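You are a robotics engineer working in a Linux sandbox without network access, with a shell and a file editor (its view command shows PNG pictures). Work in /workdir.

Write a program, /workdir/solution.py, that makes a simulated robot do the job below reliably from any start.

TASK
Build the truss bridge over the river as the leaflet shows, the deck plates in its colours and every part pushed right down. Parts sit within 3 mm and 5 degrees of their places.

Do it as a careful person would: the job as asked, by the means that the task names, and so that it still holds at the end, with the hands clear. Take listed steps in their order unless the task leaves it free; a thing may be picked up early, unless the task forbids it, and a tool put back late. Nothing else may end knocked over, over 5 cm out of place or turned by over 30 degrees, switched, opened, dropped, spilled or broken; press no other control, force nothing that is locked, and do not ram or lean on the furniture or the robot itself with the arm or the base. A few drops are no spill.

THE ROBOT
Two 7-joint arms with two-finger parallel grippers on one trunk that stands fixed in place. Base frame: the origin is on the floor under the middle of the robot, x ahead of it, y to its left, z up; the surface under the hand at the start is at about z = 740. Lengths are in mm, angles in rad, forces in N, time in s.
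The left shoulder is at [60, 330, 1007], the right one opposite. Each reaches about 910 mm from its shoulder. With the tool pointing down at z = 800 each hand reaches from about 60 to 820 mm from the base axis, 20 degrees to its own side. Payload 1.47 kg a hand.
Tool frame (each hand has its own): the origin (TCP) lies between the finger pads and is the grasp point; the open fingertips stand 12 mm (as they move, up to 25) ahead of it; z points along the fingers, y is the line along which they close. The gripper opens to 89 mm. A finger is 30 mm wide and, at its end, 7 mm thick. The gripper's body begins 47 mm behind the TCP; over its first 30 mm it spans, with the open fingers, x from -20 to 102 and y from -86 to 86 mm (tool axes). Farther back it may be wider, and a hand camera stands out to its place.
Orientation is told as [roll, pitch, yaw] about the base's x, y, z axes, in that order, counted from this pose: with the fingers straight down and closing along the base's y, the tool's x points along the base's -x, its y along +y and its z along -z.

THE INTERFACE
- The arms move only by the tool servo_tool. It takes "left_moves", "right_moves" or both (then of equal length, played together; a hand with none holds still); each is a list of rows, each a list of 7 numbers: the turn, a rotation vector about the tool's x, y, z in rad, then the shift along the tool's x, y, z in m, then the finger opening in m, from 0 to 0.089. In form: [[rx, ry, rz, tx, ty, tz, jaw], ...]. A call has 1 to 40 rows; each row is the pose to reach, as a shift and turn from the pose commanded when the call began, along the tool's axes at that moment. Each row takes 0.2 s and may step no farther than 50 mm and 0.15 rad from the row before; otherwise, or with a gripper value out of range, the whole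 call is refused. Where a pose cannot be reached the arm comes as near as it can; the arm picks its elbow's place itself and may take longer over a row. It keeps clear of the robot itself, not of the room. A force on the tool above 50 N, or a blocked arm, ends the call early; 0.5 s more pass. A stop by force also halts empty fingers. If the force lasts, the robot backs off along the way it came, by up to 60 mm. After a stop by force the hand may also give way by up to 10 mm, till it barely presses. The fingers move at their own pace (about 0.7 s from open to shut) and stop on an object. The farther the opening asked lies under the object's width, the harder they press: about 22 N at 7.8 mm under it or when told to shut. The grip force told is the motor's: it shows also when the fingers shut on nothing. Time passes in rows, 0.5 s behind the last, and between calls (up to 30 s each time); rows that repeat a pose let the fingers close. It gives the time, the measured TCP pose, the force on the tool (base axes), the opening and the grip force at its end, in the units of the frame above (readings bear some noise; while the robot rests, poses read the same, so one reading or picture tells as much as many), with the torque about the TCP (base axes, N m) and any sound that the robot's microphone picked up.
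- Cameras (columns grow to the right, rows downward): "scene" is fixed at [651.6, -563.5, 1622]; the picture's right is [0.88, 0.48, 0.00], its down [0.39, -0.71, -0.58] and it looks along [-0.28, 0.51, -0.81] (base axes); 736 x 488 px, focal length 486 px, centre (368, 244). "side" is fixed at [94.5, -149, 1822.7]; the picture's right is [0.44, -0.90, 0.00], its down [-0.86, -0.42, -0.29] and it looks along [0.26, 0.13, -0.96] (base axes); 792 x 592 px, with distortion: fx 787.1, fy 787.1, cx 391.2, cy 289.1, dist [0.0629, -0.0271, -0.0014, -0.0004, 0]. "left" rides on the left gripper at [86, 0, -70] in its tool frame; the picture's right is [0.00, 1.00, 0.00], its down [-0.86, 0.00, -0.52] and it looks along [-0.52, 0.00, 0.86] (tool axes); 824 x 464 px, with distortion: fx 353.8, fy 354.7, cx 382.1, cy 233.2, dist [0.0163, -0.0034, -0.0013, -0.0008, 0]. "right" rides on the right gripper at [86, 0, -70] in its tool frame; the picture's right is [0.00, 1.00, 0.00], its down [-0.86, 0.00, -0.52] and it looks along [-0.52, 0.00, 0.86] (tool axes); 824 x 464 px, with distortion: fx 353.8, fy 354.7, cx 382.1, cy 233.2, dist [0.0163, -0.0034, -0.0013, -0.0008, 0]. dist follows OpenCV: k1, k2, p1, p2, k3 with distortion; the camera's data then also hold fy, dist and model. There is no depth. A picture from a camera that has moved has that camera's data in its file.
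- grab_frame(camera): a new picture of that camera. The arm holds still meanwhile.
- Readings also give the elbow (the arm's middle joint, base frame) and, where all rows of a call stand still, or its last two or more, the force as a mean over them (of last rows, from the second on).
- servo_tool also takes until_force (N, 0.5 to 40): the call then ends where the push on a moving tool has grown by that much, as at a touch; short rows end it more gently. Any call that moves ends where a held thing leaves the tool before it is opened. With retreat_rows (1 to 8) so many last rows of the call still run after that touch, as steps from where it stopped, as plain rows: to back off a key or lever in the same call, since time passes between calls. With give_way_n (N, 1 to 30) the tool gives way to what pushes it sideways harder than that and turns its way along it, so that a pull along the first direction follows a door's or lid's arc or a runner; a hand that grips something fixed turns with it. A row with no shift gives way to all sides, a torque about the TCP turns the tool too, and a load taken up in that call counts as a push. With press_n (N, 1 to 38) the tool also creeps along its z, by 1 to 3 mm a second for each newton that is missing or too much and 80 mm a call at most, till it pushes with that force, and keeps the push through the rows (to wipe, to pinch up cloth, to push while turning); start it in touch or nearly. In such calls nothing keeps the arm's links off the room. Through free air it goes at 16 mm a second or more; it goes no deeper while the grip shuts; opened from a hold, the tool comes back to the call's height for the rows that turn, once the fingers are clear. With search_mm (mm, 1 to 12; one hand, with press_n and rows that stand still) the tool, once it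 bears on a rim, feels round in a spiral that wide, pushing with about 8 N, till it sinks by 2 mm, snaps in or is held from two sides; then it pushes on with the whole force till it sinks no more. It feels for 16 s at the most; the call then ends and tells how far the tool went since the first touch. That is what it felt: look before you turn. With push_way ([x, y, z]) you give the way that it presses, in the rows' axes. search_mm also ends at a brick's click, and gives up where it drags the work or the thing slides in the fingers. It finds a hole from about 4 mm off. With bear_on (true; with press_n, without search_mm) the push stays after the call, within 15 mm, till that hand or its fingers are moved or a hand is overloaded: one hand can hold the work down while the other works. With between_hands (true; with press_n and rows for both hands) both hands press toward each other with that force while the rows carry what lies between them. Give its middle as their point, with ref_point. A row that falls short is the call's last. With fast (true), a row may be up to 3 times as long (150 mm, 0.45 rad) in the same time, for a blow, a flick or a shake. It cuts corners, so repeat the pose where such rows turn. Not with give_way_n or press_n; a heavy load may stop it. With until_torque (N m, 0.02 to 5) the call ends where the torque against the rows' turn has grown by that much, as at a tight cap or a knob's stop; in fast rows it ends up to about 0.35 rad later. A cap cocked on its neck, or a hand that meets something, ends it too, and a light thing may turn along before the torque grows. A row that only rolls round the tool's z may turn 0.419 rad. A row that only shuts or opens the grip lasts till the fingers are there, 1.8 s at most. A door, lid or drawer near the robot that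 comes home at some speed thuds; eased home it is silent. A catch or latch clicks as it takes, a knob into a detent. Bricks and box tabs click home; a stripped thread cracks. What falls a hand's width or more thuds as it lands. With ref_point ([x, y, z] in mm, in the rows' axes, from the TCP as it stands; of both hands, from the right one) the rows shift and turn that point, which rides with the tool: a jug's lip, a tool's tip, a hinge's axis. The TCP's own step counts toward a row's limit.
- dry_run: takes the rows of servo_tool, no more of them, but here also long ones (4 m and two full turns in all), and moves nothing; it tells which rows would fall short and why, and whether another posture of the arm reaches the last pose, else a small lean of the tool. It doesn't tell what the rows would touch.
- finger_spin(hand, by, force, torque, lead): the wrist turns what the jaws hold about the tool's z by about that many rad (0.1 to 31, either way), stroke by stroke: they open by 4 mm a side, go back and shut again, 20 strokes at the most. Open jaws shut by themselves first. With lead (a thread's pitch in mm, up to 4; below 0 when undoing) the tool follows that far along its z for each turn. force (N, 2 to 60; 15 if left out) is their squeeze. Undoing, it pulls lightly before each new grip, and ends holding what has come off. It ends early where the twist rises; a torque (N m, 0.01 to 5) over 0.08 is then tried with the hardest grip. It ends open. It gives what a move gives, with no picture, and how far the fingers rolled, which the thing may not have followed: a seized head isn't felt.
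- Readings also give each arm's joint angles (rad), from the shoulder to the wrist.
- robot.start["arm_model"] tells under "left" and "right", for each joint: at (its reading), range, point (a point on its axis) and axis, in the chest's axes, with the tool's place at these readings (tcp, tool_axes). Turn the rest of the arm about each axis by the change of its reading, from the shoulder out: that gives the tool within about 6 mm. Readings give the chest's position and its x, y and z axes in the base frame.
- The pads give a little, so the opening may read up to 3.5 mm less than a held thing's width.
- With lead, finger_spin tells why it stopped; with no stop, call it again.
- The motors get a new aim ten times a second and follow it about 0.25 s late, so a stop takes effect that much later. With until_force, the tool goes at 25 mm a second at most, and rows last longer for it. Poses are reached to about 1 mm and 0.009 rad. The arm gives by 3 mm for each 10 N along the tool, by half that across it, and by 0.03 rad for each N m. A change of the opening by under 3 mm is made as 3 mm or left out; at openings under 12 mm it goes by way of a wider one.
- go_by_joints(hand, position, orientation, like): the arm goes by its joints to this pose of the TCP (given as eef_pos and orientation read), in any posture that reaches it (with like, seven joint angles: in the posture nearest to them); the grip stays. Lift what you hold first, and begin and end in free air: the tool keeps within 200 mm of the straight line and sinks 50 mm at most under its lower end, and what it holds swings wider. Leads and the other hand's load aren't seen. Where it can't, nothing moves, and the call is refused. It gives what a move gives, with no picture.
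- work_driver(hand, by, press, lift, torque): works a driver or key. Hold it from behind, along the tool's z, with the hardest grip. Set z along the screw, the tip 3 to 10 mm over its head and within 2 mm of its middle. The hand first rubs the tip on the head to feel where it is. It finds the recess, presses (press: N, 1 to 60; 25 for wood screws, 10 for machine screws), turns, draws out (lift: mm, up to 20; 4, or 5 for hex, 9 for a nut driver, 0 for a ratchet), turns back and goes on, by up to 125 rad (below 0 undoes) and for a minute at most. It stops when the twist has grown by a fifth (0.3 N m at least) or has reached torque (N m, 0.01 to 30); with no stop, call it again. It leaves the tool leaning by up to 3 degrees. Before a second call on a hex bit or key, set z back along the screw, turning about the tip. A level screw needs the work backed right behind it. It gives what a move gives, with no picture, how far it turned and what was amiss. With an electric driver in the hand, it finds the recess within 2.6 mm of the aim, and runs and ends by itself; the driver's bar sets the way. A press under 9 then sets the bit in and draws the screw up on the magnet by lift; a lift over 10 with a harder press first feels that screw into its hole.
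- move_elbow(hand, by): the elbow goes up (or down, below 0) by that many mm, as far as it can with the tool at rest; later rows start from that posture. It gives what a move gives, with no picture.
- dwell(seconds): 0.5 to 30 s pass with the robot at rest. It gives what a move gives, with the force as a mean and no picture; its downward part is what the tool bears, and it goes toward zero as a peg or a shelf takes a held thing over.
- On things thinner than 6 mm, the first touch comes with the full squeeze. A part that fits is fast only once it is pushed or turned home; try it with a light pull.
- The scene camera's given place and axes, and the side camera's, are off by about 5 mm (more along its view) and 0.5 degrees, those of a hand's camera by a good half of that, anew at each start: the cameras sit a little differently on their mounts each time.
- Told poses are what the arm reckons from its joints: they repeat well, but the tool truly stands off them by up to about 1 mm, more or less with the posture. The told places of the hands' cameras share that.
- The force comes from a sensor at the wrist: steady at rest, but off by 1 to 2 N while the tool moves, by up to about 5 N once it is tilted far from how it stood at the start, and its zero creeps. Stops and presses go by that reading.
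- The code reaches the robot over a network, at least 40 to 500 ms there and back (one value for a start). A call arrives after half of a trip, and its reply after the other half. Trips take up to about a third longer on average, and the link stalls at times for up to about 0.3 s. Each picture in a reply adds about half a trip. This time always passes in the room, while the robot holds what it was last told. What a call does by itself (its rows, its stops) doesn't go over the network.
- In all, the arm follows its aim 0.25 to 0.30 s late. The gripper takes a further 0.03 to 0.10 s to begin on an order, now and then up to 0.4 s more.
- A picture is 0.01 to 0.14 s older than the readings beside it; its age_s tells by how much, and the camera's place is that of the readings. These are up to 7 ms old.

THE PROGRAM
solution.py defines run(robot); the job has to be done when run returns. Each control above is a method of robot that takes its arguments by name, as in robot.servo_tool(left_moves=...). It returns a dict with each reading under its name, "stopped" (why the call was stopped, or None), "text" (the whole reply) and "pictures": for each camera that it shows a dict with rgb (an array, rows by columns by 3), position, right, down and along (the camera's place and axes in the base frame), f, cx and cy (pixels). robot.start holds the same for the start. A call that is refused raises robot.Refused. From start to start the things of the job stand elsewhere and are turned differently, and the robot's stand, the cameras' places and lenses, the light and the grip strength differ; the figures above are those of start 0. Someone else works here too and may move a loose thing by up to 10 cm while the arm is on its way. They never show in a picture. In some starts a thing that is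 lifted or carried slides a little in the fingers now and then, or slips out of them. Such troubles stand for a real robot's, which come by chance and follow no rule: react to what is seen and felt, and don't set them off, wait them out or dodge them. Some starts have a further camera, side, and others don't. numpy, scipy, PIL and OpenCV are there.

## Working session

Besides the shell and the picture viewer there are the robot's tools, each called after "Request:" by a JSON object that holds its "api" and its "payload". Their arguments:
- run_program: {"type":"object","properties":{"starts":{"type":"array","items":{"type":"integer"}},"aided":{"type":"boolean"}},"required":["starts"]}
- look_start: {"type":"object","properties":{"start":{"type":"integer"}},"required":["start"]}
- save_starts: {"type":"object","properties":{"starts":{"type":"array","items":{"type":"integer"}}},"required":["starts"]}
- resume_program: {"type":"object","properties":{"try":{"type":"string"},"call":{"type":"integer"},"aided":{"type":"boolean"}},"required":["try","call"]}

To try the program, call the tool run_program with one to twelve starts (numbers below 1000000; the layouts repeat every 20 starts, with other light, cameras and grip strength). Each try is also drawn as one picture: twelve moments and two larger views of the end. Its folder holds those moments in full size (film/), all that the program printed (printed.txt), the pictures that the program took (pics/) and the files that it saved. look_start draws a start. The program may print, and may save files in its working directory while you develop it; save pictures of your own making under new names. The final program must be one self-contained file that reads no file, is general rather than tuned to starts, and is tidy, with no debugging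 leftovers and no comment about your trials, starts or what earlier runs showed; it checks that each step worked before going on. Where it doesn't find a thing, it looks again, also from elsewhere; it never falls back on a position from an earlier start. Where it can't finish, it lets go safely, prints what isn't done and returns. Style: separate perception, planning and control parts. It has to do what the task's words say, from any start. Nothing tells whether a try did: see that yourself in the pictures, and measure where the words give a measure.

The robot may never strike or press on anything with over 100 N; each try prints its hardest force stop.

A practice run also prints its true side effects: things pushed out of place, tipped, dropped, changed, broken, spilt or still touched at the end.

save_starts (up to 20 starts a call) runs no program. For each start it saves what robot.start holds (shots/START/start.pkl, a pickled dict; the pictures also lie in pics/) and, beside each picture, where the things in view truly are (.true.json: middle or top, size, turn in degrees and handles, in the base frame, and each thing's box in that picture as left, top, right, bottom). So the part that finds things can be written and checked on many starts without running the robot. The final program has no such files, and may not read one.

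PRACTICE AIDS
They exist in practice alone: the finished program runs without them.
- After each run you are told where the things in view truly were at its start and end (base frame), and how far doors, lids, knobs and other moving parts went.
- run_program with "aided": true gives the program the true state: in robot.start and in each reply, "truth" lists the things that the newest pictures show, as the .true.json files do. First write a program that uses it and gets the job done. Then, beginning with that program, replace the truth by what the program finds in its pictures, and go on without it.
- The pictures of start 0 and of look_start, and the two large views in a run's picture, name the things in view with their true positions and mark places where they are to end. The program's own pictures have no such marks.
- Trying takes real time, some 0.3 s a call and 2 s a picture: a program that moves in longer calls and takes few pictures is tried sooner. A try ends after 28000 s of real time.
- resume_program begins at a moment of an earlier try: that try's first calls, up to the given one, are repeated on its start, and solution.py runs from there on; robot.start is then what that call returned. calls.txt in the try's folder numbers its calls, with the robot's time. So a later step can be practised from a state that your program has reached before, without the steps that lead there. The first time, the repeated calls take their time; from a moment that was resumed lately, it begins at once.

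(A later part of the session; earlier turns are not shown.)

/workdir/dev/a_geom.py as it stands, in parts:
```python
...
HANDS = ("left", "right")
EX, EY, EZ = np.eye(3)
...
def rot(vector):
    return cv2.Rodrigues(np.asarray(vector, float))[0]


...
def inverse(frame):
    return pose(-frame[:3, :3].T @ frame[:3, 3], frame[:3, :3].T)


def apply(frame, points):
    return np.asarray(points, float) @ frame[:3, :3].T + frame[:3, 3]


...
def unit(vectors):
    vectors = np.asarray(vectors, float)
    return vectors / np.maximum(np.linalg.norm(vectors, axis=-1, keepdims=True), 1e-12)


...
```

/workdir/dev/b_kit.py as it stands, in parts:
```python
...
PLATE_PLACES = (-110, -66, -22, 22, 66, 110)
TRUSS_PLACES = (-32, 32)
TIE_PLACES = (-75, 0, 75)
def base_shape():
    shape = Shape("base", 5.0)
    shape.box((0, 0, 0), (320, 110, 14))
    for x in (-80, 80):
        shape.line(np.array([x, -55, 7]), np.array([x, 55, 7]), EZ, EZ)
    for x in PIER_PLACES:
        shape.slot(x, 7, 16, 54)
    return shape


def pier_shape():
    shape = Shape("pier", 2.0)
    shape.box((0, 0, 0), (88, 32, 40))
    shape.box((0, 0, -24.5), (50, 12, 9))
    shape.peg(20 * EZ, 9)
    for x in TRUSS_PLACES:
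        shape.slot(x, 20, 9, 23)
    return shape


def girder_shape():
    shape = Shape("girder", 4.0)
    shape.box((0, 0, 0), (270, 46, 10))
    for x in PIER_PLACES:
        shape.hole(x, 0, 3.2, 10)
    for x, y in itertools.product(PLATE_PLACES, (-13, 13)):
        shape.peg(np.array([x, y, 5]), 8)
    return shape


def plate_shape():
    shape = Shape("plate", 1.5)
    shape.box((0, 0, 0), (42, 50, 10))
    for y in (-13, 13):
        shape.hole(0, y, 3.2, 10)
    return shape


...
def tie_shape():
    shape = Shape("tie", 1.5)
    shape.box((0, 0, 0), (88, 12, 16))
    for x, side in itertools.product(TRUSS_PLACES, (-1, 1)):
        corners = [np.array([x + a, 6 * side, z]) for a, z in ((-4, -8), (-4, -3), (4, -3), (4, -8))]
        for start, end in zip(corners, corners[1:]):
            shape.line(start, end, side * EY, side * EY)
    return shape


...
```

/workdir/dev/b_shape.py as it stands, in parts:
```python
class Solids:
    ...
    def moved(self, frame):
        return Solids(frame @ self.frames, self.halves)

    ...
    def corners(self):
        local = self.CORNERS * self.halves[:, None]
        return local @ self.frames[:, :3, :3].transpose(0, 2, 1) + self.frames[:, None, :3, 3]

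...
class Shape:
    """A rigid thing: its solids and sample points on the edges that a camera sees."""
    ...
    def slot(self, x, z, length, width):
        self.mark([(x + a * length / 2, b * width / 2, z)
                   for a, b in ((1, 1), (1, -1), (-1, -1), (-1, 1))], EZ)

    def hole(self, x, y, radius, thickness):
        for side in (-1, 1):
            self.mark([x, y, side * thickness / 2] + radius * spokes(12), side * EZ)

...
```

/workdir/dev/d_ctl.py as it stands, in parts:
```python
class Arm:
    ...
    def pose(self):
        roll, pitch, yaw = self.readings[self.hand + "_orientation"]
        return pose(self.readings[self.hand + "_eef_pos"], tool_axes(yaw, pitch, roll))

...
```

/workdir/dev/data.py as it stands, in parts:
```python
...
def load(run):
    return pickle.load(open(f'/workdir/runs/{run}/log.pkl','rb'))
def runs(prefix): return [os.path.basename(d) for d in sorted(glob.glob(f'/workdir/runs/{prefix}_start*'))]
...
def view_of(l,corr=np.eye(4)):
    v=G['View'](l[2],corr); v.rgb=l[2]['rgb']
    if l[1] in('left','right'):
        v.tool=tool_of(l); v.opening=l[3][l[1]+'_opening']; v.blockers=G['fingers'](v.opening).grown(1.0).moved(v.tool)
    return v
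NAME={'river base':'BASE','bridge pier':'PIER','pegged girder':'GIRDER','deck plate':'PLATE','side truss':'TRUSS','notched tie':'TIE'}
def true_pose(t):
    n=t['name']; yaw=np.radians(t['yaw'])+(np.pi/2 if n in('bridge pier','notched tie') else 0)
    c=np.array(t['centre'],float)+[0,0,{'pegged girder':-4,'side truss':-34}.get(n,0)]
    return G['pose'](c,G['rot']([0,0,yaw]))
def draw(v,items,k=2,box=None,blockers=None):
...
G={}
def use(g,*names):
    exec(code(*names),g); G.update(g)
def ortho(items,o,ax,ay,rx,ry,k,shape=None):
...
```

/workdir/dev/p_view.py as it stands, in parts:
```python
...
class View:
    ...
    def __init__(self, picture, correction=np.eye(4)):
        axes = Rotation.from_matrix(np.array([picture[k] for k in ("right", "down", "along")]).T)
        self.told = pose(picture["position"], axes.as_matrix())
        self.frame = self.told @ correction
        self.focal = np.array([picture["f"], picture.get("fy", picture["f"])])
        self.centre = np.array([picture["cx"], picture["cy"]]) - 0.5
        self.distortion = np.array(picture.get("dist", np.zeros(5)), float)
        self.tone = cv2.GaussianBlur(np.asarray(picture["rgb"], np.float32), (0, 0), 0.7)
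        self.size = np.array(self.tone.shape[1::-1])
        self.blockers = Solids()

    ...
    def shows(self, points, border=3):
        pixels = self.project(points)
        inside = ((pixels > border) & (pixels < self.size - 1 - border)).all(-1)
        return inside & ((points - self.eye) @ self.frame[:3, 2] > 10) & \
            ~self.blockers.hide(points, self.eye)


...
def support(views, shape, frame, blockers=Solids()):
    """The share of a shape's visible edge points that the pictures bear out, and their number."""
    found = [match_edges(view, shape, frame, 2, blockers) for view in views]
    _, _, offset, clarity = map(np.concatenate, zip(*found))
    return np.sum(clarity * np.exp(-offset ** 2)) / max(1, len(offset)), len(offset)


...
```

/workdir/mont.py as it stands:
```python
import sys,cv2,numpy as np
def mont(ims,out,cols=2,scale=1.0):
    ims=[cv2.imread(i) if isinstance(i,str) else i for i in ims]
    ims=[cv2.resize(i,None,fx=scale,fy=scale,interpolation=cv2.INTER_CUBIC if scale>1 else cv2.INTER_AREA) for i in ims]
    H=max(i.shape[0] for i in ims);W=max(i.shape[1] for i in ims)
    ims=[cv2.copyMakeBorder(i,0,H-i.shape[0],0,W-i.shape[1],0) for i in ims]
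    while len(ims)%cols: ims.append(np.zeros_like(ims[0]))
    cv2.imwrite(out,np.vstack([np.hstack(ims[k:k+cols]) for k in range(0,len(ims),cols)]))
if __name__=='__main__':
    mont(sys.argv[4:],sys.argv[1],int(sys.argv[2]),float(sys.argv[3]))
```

View /workdir/v/a.png

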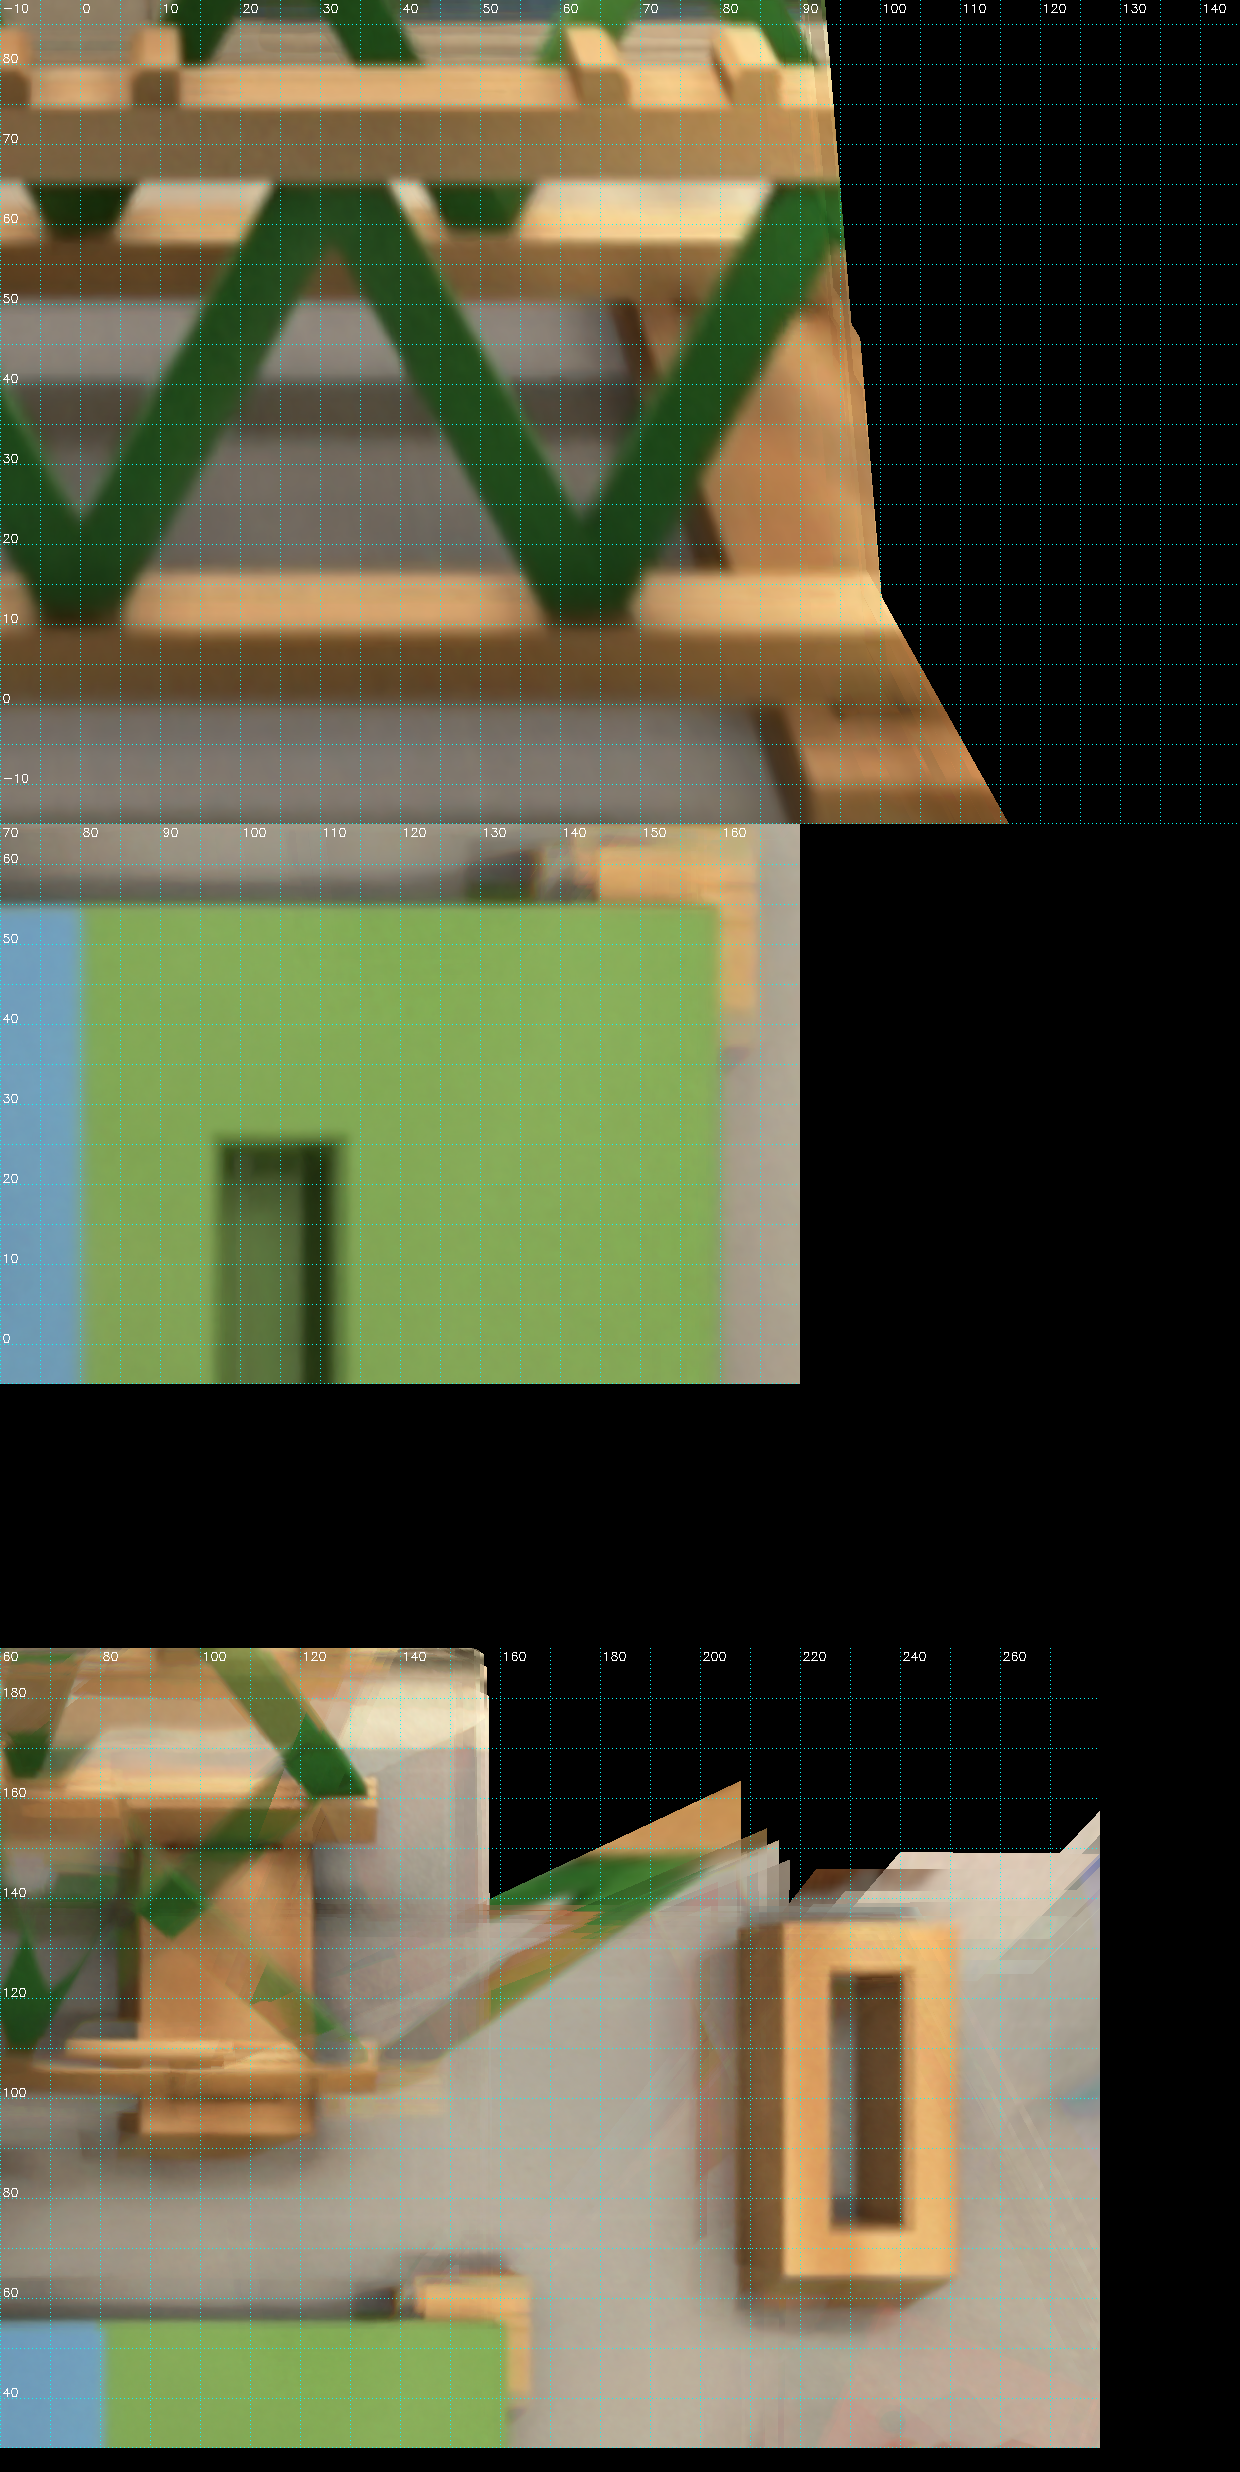

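```bash
cd /workdir && cat > t.py <<'EOF'
import sys,time; sys.path.insert(0,'dev')
from data import *
from mont import mont
use(globals(),'a_geom','b_shape','b_kit','p_view')
CAL=pickle.load(open('v/cal006.pkl','rb'))
IT={n:[] for n in NAME.values()}
for r in runs('006'):
    L=load(r)
    for l in L:
        if not l[0].startswith('part') or (r[-2:] in('23','26') and l[1]=='right'): continue
        v=view_of(l,CAL[r,l[1]][0]); v.tone=v.tone.astype(np.float16)
        name=l[0][5:l[0].index('[')-1]; c=np.array(eval(l[0][l[0].index('['):]))
        t=[t for t in l[4] if t['name']==name and np.abs(np.array(t['centre'])-c).max()<1]
        if not t or t[0]['tilt']>0: continue
        v.tone=v.tone.astype(np.float32); sh=G[NAME[name]]; T0=true_pose(t[0])
        T=fit([v],sh,T0,[3,3,1,0.005,0.005,0.05],(6,4,2,2)); v.tone=None
        IT[NAME[name]].append((v,T,T[:3,3]-T0[:3,3]))
for n,I in IT.items():
    if I: print(n,len(I),np.mean([i[2] for i in I],0),np.std([i[2] for i in I],0))
def both(n):
    return [(v,T) for v,T,_ in IT[n]]
def facing(n,d,m=0.3):
    o=[]
    for v,T in both(n):
        for S in (T,T@pose(axes=rot(EZ*np.pi))):
            if unit(apply(inverse(S),v.eye))@d>m: o.append((v,S))
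    return o
a=ortho(facing('PIER',EX,0.1),[0,0,20],EX,EY,(-50,50),(-20,20),12)
b=ortho(both('PLATE')[:30],[0,0,5],EY,EX,(-30,30),(-25,25),12)
c=ortho(facing('GIRDER',EX,0.1),[0,0,5],EX,EY,(40,140),(-28,28),12)
# side faces from survey views
SP=[];ST=[]
for r in runs('006'):
    L=load(r)
    for l in L:
        if l[1] not in HANDS or (r[-2:] in('23','26') and l[1]=='right'): continue
        for t in l[4]:
            if t['name'] in('bridge pier','notched tie') and t['tilt']==0:
                T=true_pose(t); e=apply(inverse(T),l[2]['position'])
                if abs(unit(e)[1])>0.6 and np.linalg.norm(e)<300:
                    v=view_of(l,CAL[r,l[1]][0]); sh=G[NAME[t['name']]]
                    if v.shows(sh.solids.moved(T).corners().reshape(-1,3)).mean()<0.95: continue
                    T=fit([v],sh,T,[3,3,0.5,0.005,0.005,0.05],(4,2,2)); v.tone=None
                    (SP if sh is PIER else ST).append((v,T if e[1]<0 else T@pose(axes=rot(EZ*np.pi))))
print(len(SP),len(ST))
d=ortho(ST,[0,-6,0],EX,EZ,(-50,50),(-14,14),12)
e=ortho(SP,[0,-16,0],EX,EZ,(-50,50),(-35,25),10)
mont([a,b,c,e,d],'v/a.png',2)
EOF
python3 t.py
```

```text
PIER 14 [ 0.04  0.65 -0.84] [0.69 0.86 0.48]
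GIRDER 11 [ 0.36  0.84 -0.22] [0.91 0.64 0.36]
PLATE 60 [ 0.05  0.41 -0.5 ] [0.91 0.86 0.46]
TIE 31 [ 0.09  0.47 -0.21] [0.74 0.86 0.4 ]
0 3Traceback (most recent call last):
  File "/workdir/t.py", line 47, in <module>
    e=ortho(SP,[0,-16,0],EX,EZ,(-50,50),(-35,25),10)
  File "/workdir/dev/data.py", line 45, in ortho
    im=np.nan_to_num(np.nanmedian(acc,0))[:,:,::-1].astype(np.uint8).copy()
       ~~~~~~~~~~~~~~~~~~~~~~~~~~~~~~~~~~^^^^^^^^^^
IndexError: invalid index to scalar variable.
```

View /workdir/v/a.png

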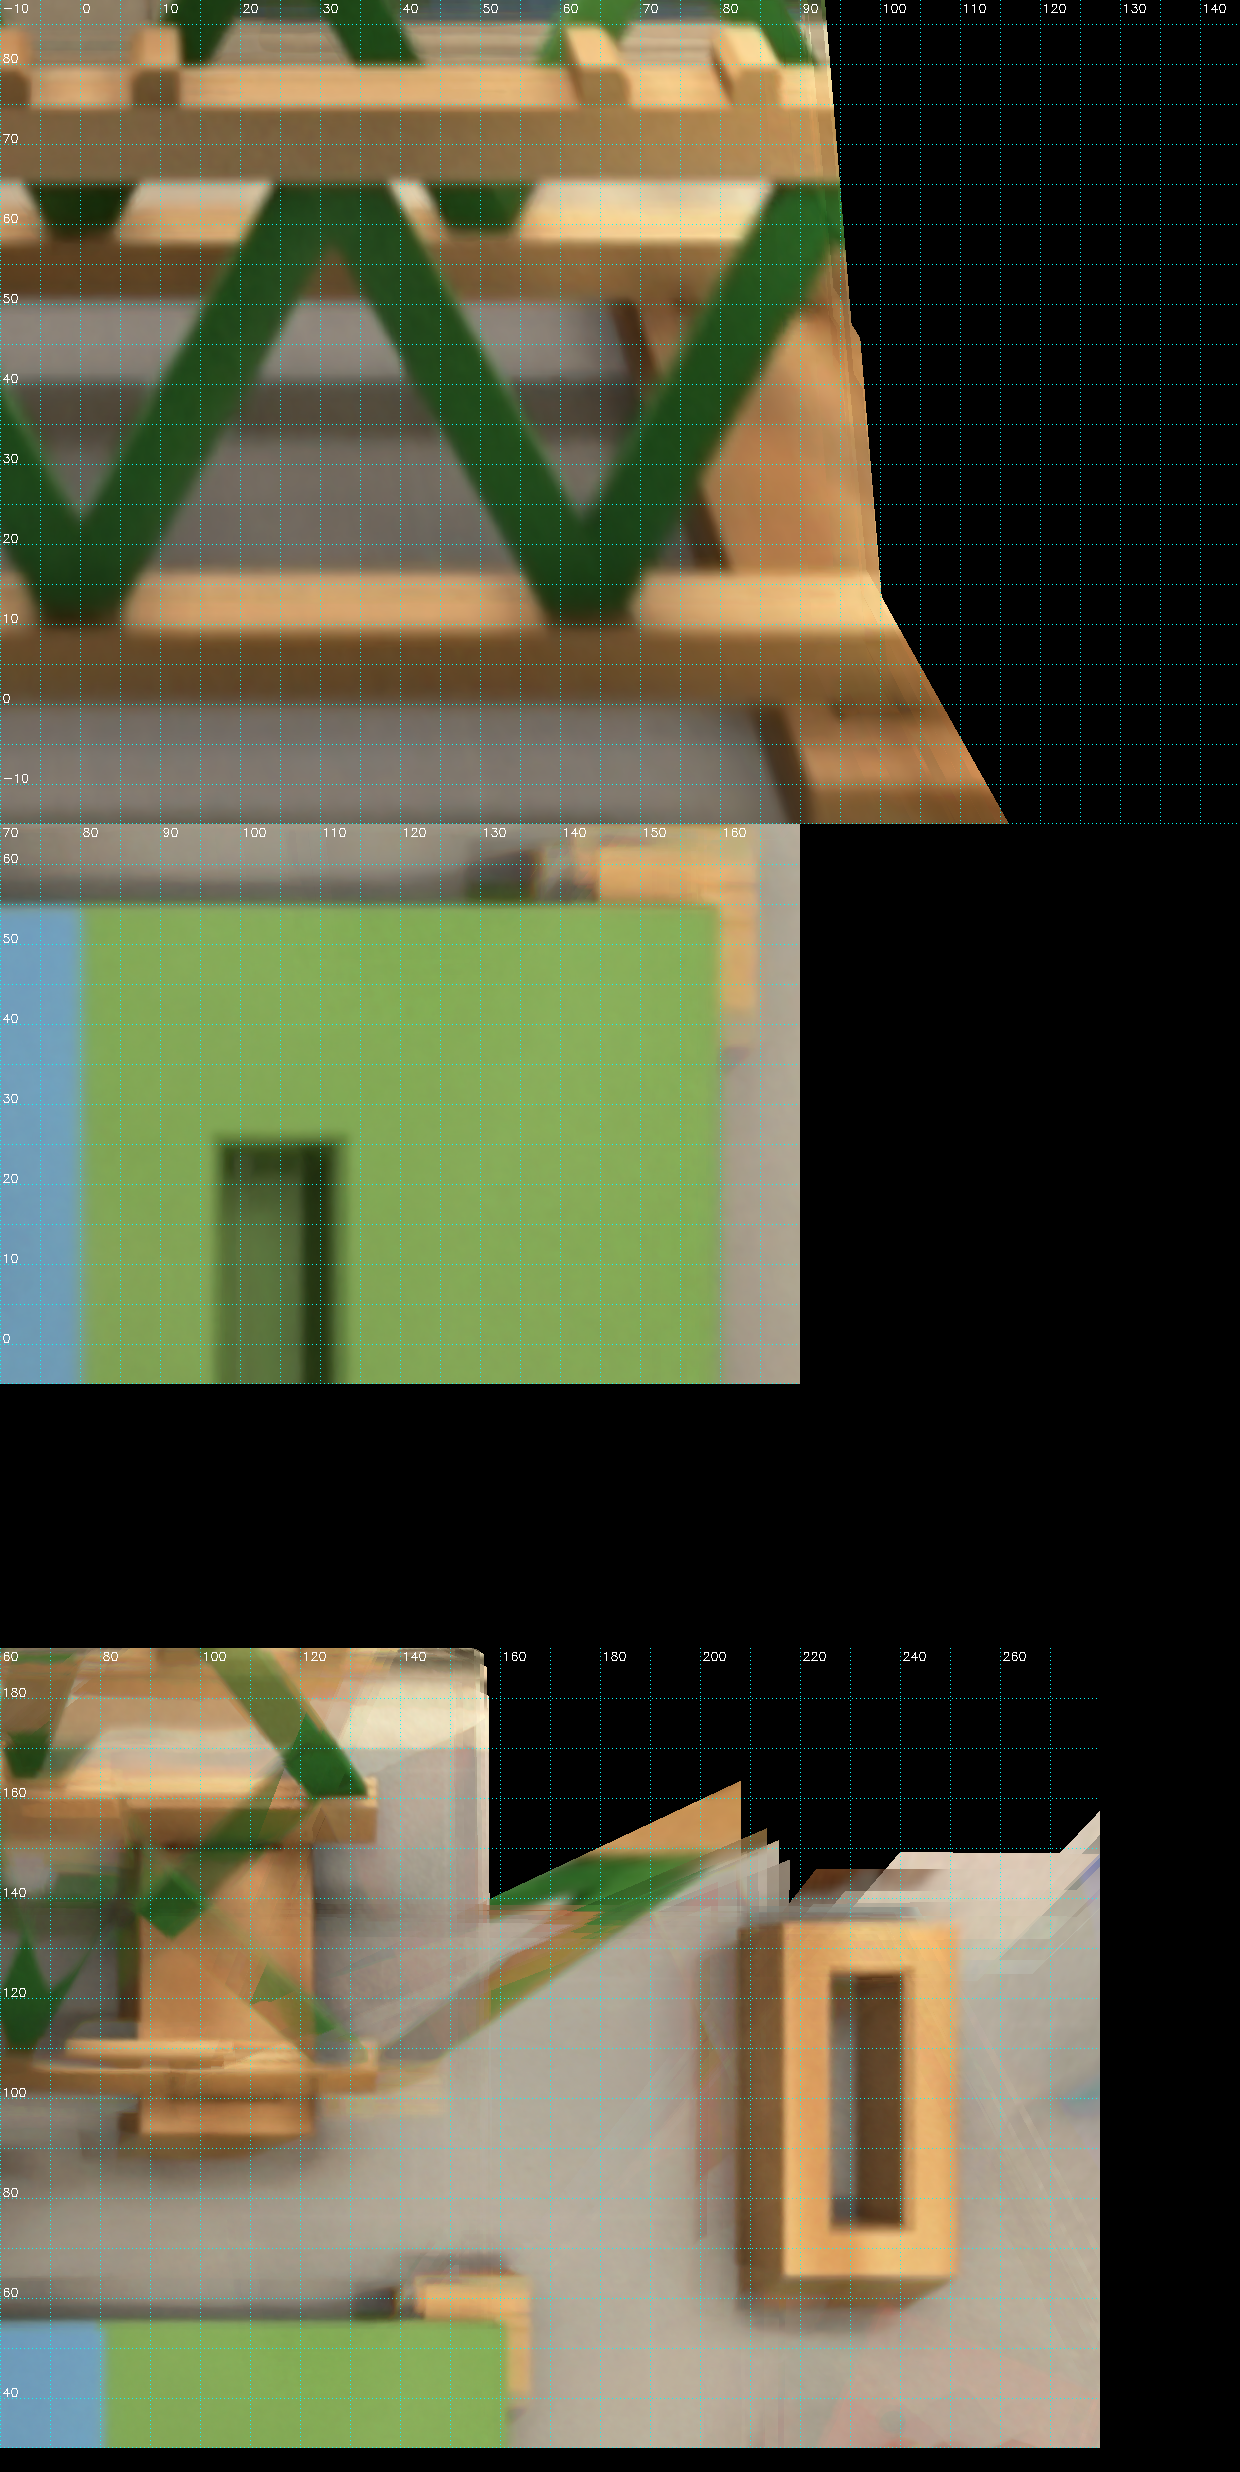

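```bash
cd /workdir && sed -i 's/abs(unit(e)\[1\])>0.6 and np.linalg.norm(e)<300/abs(unit(e)[1])>0.5 and np.linalg.norm(e)<380/; s/.mean()<0.95/.mean()<0.7/' t.py && sed -i "s/mont(\[a,b,c,e,d\],'v\/a.png',2)/cv2.imwrite('v\/a.png',np.vstack([cv2.copyMakeBorder(i,0,0,0,1200-i.shape[1],0) for i in (a,c,d)]+[np.hstack([e[:600,:600],b[:600,60:660]])]))/" t.py && python3 t.py
```

```text
PIER 14 [ 0.04  0.65 -0.84] [0.69 0.86 0.48]
GIRDER 11 [ 0.36  0.84 -0.22] [0.91 0.64 0.36]
PLATE 60 [ 0.05  0.41 -0.5 ] [0.91 0.86 0.46]
TIE 31 [ 0.09  0.47 -0.21] [0.74 0.86 0.4 ]
15 58
```

View /workdir/v/a.png

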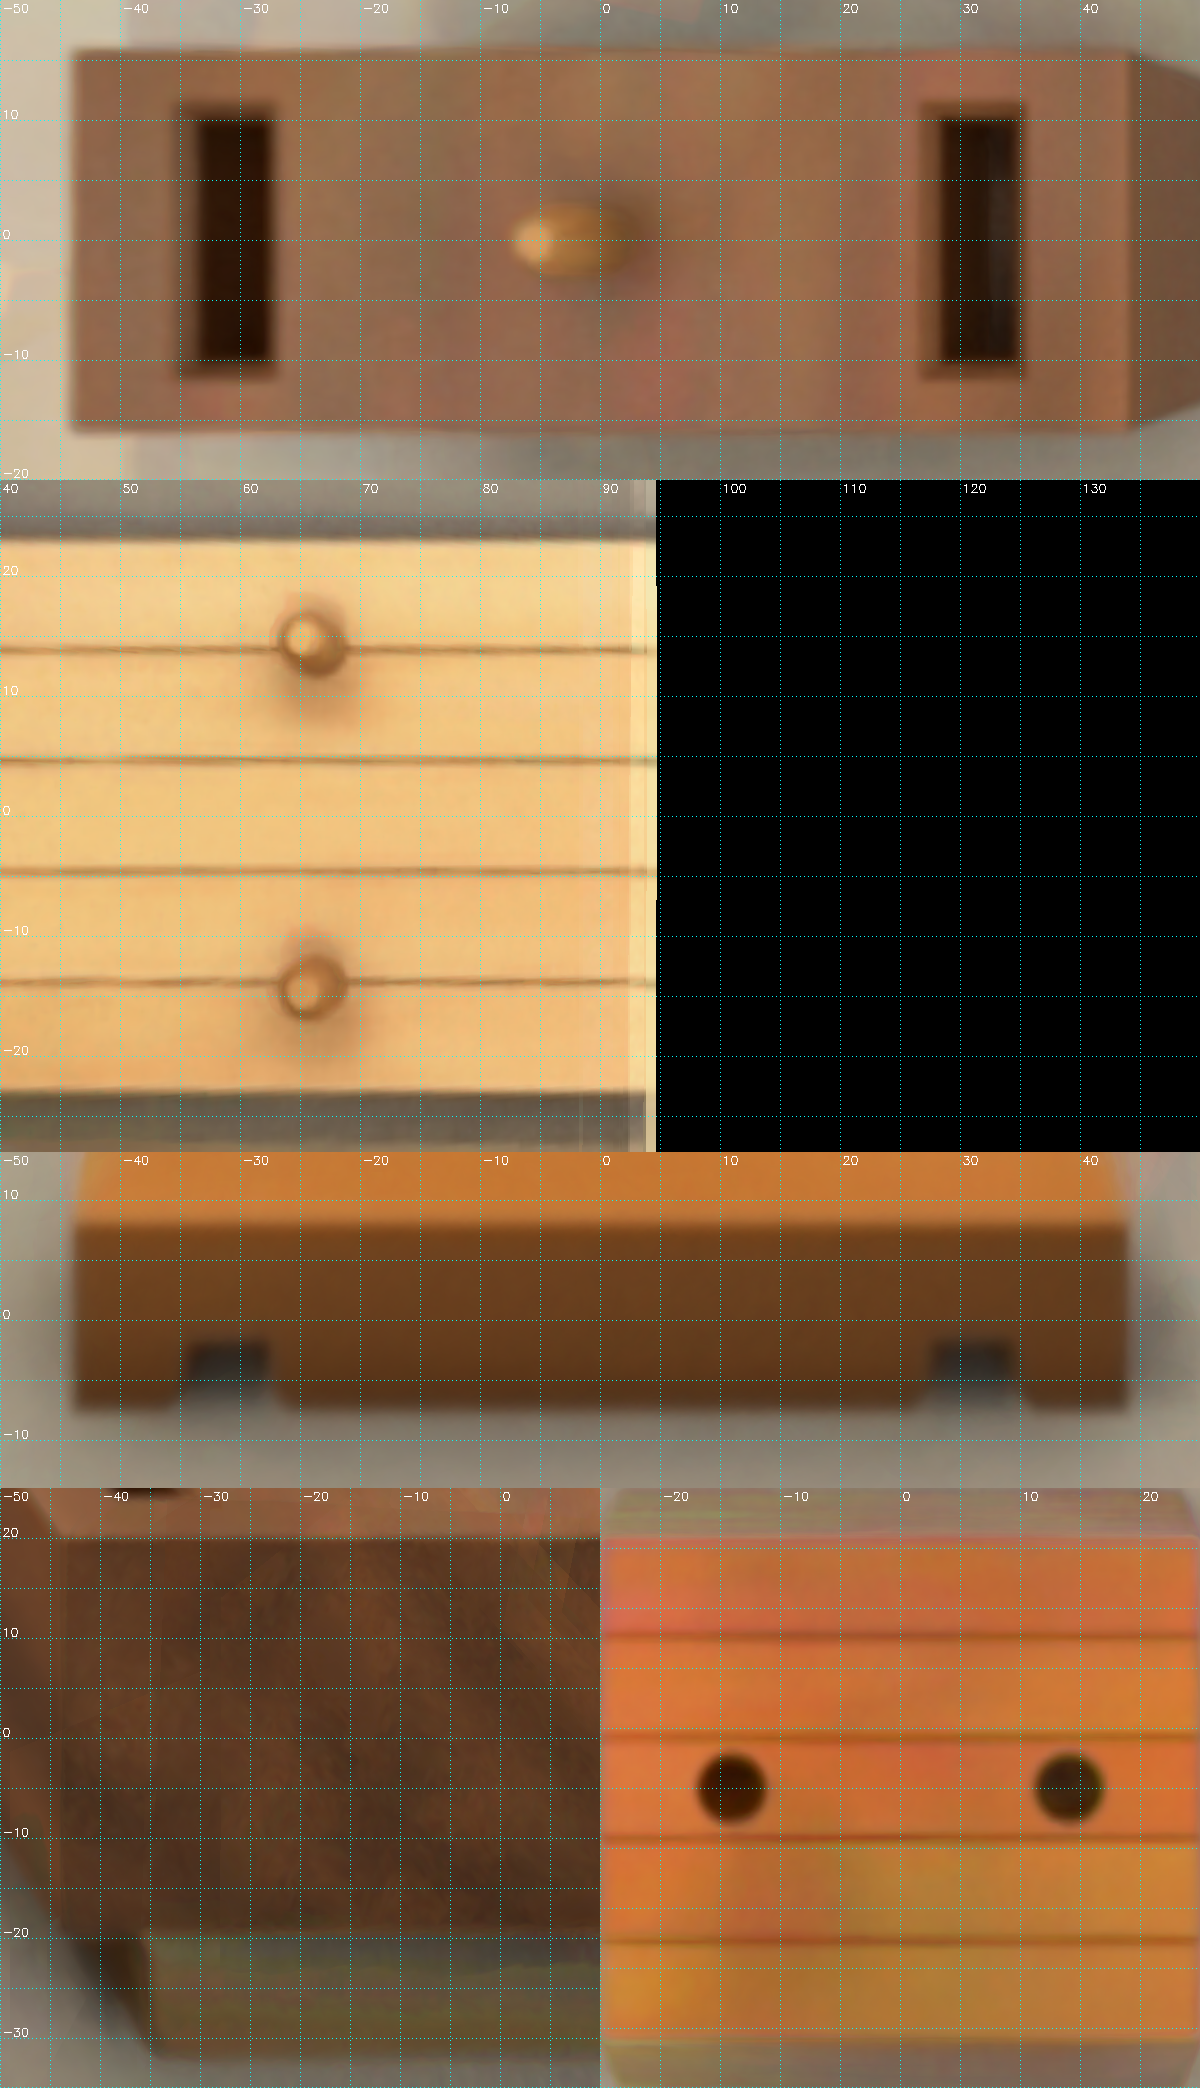

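```bash
cd /workdir && python3 - <<'EOF'
s=open('dev/b_kit.py').read()
s=s.replace("TRUSS_PLACES = (-32, 32)","TRUSS_PLACES = (-31, 31)").replace("(-13, 13)","(-14, 14)").replace("shape.hole(0, y, 3.2, 10)","shape.hole(0, y, 2.9, 10)")
s=s.replace("shape.slot(x, 7, 16, 54)","shape.slot(x, 7, 16, 52)").replace("(50, 12, 9)","(50, 14, 9)").replace("shape.peg(20 * EZ, 9)","shape.peg(20 * EZ, 9, 3.0)")
s=s.replace("((-4, -8), (-4, -3), (4, -3), (4, -8))","((-4, -8), (-3.5, -2), (3.5, -2), (4, -8))")
open('dev/b_kit.py','w').write(s)
EOF
cat > t.py <<'EOF'
import sys,time; sys.path.insert(0,'dev')
from data import *
from mont import mont
use(globals(),'a_geom','b_shape','b_kit','p_view')
CAL=pickle.load(open('v/cal006.pkl','rb'))
def mk(p):
    shape = Shape("truss", 3.0)
    shape.box((0, 0, p['bh']/2), (270, 6, p['bh']))
    shape.box((0, 0, (p['t0']+p['t1'])/2), (p['tl'], 6, p['t1']-p['t0']))
    for x, side in itertools.product(TIE_PLACES, (-1, 1)):
        shape.box((x + p['sx'] * side, 0, (80+p['t1'])/2), (p['sw'], p['st'], 80-p['t1']))
    for k in range(8):
        shape.box((p['pitch'] * (k - 3.5), 0, p['dz']), (68, p['dt'], p['dw']), (-1) ** k * np.arctan2(p['dh'], p['pitch']))
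    return shape
p=dict(bh=9,t0=66,t1=75,tl=200,sx=10,sw=6,st=6,pitch=31.25,dz=37.5,dt=5,dw=8,dh=66)
IT=[]
for r in runs('006')[:4]:
    L=load(r)
    for h in HANDS:
        if r[-2:] in('23','26') and h=='right': continue
        C,F=CAL[r,h]
        V=[view_of(l,C) for l in L if l[0].startswith('cal') and l[1]==h]
        IT.append([V,F@pose([0,103,6])])
def score(p):
    sh=mk(p); return np.mean([support(V,sh,T)[0] for V,T in IT])
for rnd,st in enumerate((1,0.5,0.5,0.25)):
    sh=mk(p)
    for I in IT: I[1]=fit(I[0],sh,I[1],[3,3,0.05,0.03,0.001,0.02],(3,2))
    best=score(p)
    for k in p:
        for d in (st,-st):
            d*={'pitch':0.25,'tl':3,'dh':2}.get(k,1)
            while True:
                q=dict(p); q[k]+=d; s=score(q)
                if s>best: best,p=s,q
                else: break
    print(round(best,3),p)
mont([draw(v,[(mk(p),IT[0][1])],2.4,b) for v,b in zip(IT[0][0][1:3],((0,0,330,464),(150,0,560,200)))],'v/a.png',1)
EOF
python3 t.py
```

```text
0.521 {'bh': 9, 't0': 66, 't1': 75, 'tl': 200, 'sx': 10, 'sw': 5, 'st': 6, 'pitch': 31.25, 'dz': 37.5, 'dt': 3, 'dw': 8, 'dh': 60}
0.654 {'bh': 9, 't0': 65.5, 't1': 75, 'tl': 200, 'sx': 10, 'sw': 5, 'st': 6.5, 'pitch': 32.125, 'dz': 37.5, 'dt': 2.0, 'dw': 8.5, 'dh': 57.0}
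0.683 {'bh': 9, 't0': 65.5, 't1': 75, 'tl': 200, 'sx': 10, 'sw': 5, 'st': 6.5, 'pitch': 32.0, 'dz': 37.5, 'dt': 2.0, 'dw': 9.0, 'dh': 56.0}
0.702 {'bh': 9, 't0': 65.75, 't1': 75, 'tl': 200, 'sx': 10, 'sw': 5, 'st': 6.5, 'pitch': 32.0, 'dz': 37.5, 'dt': 1.5, 'dw': 9.25, 'dh': 56.0}
```

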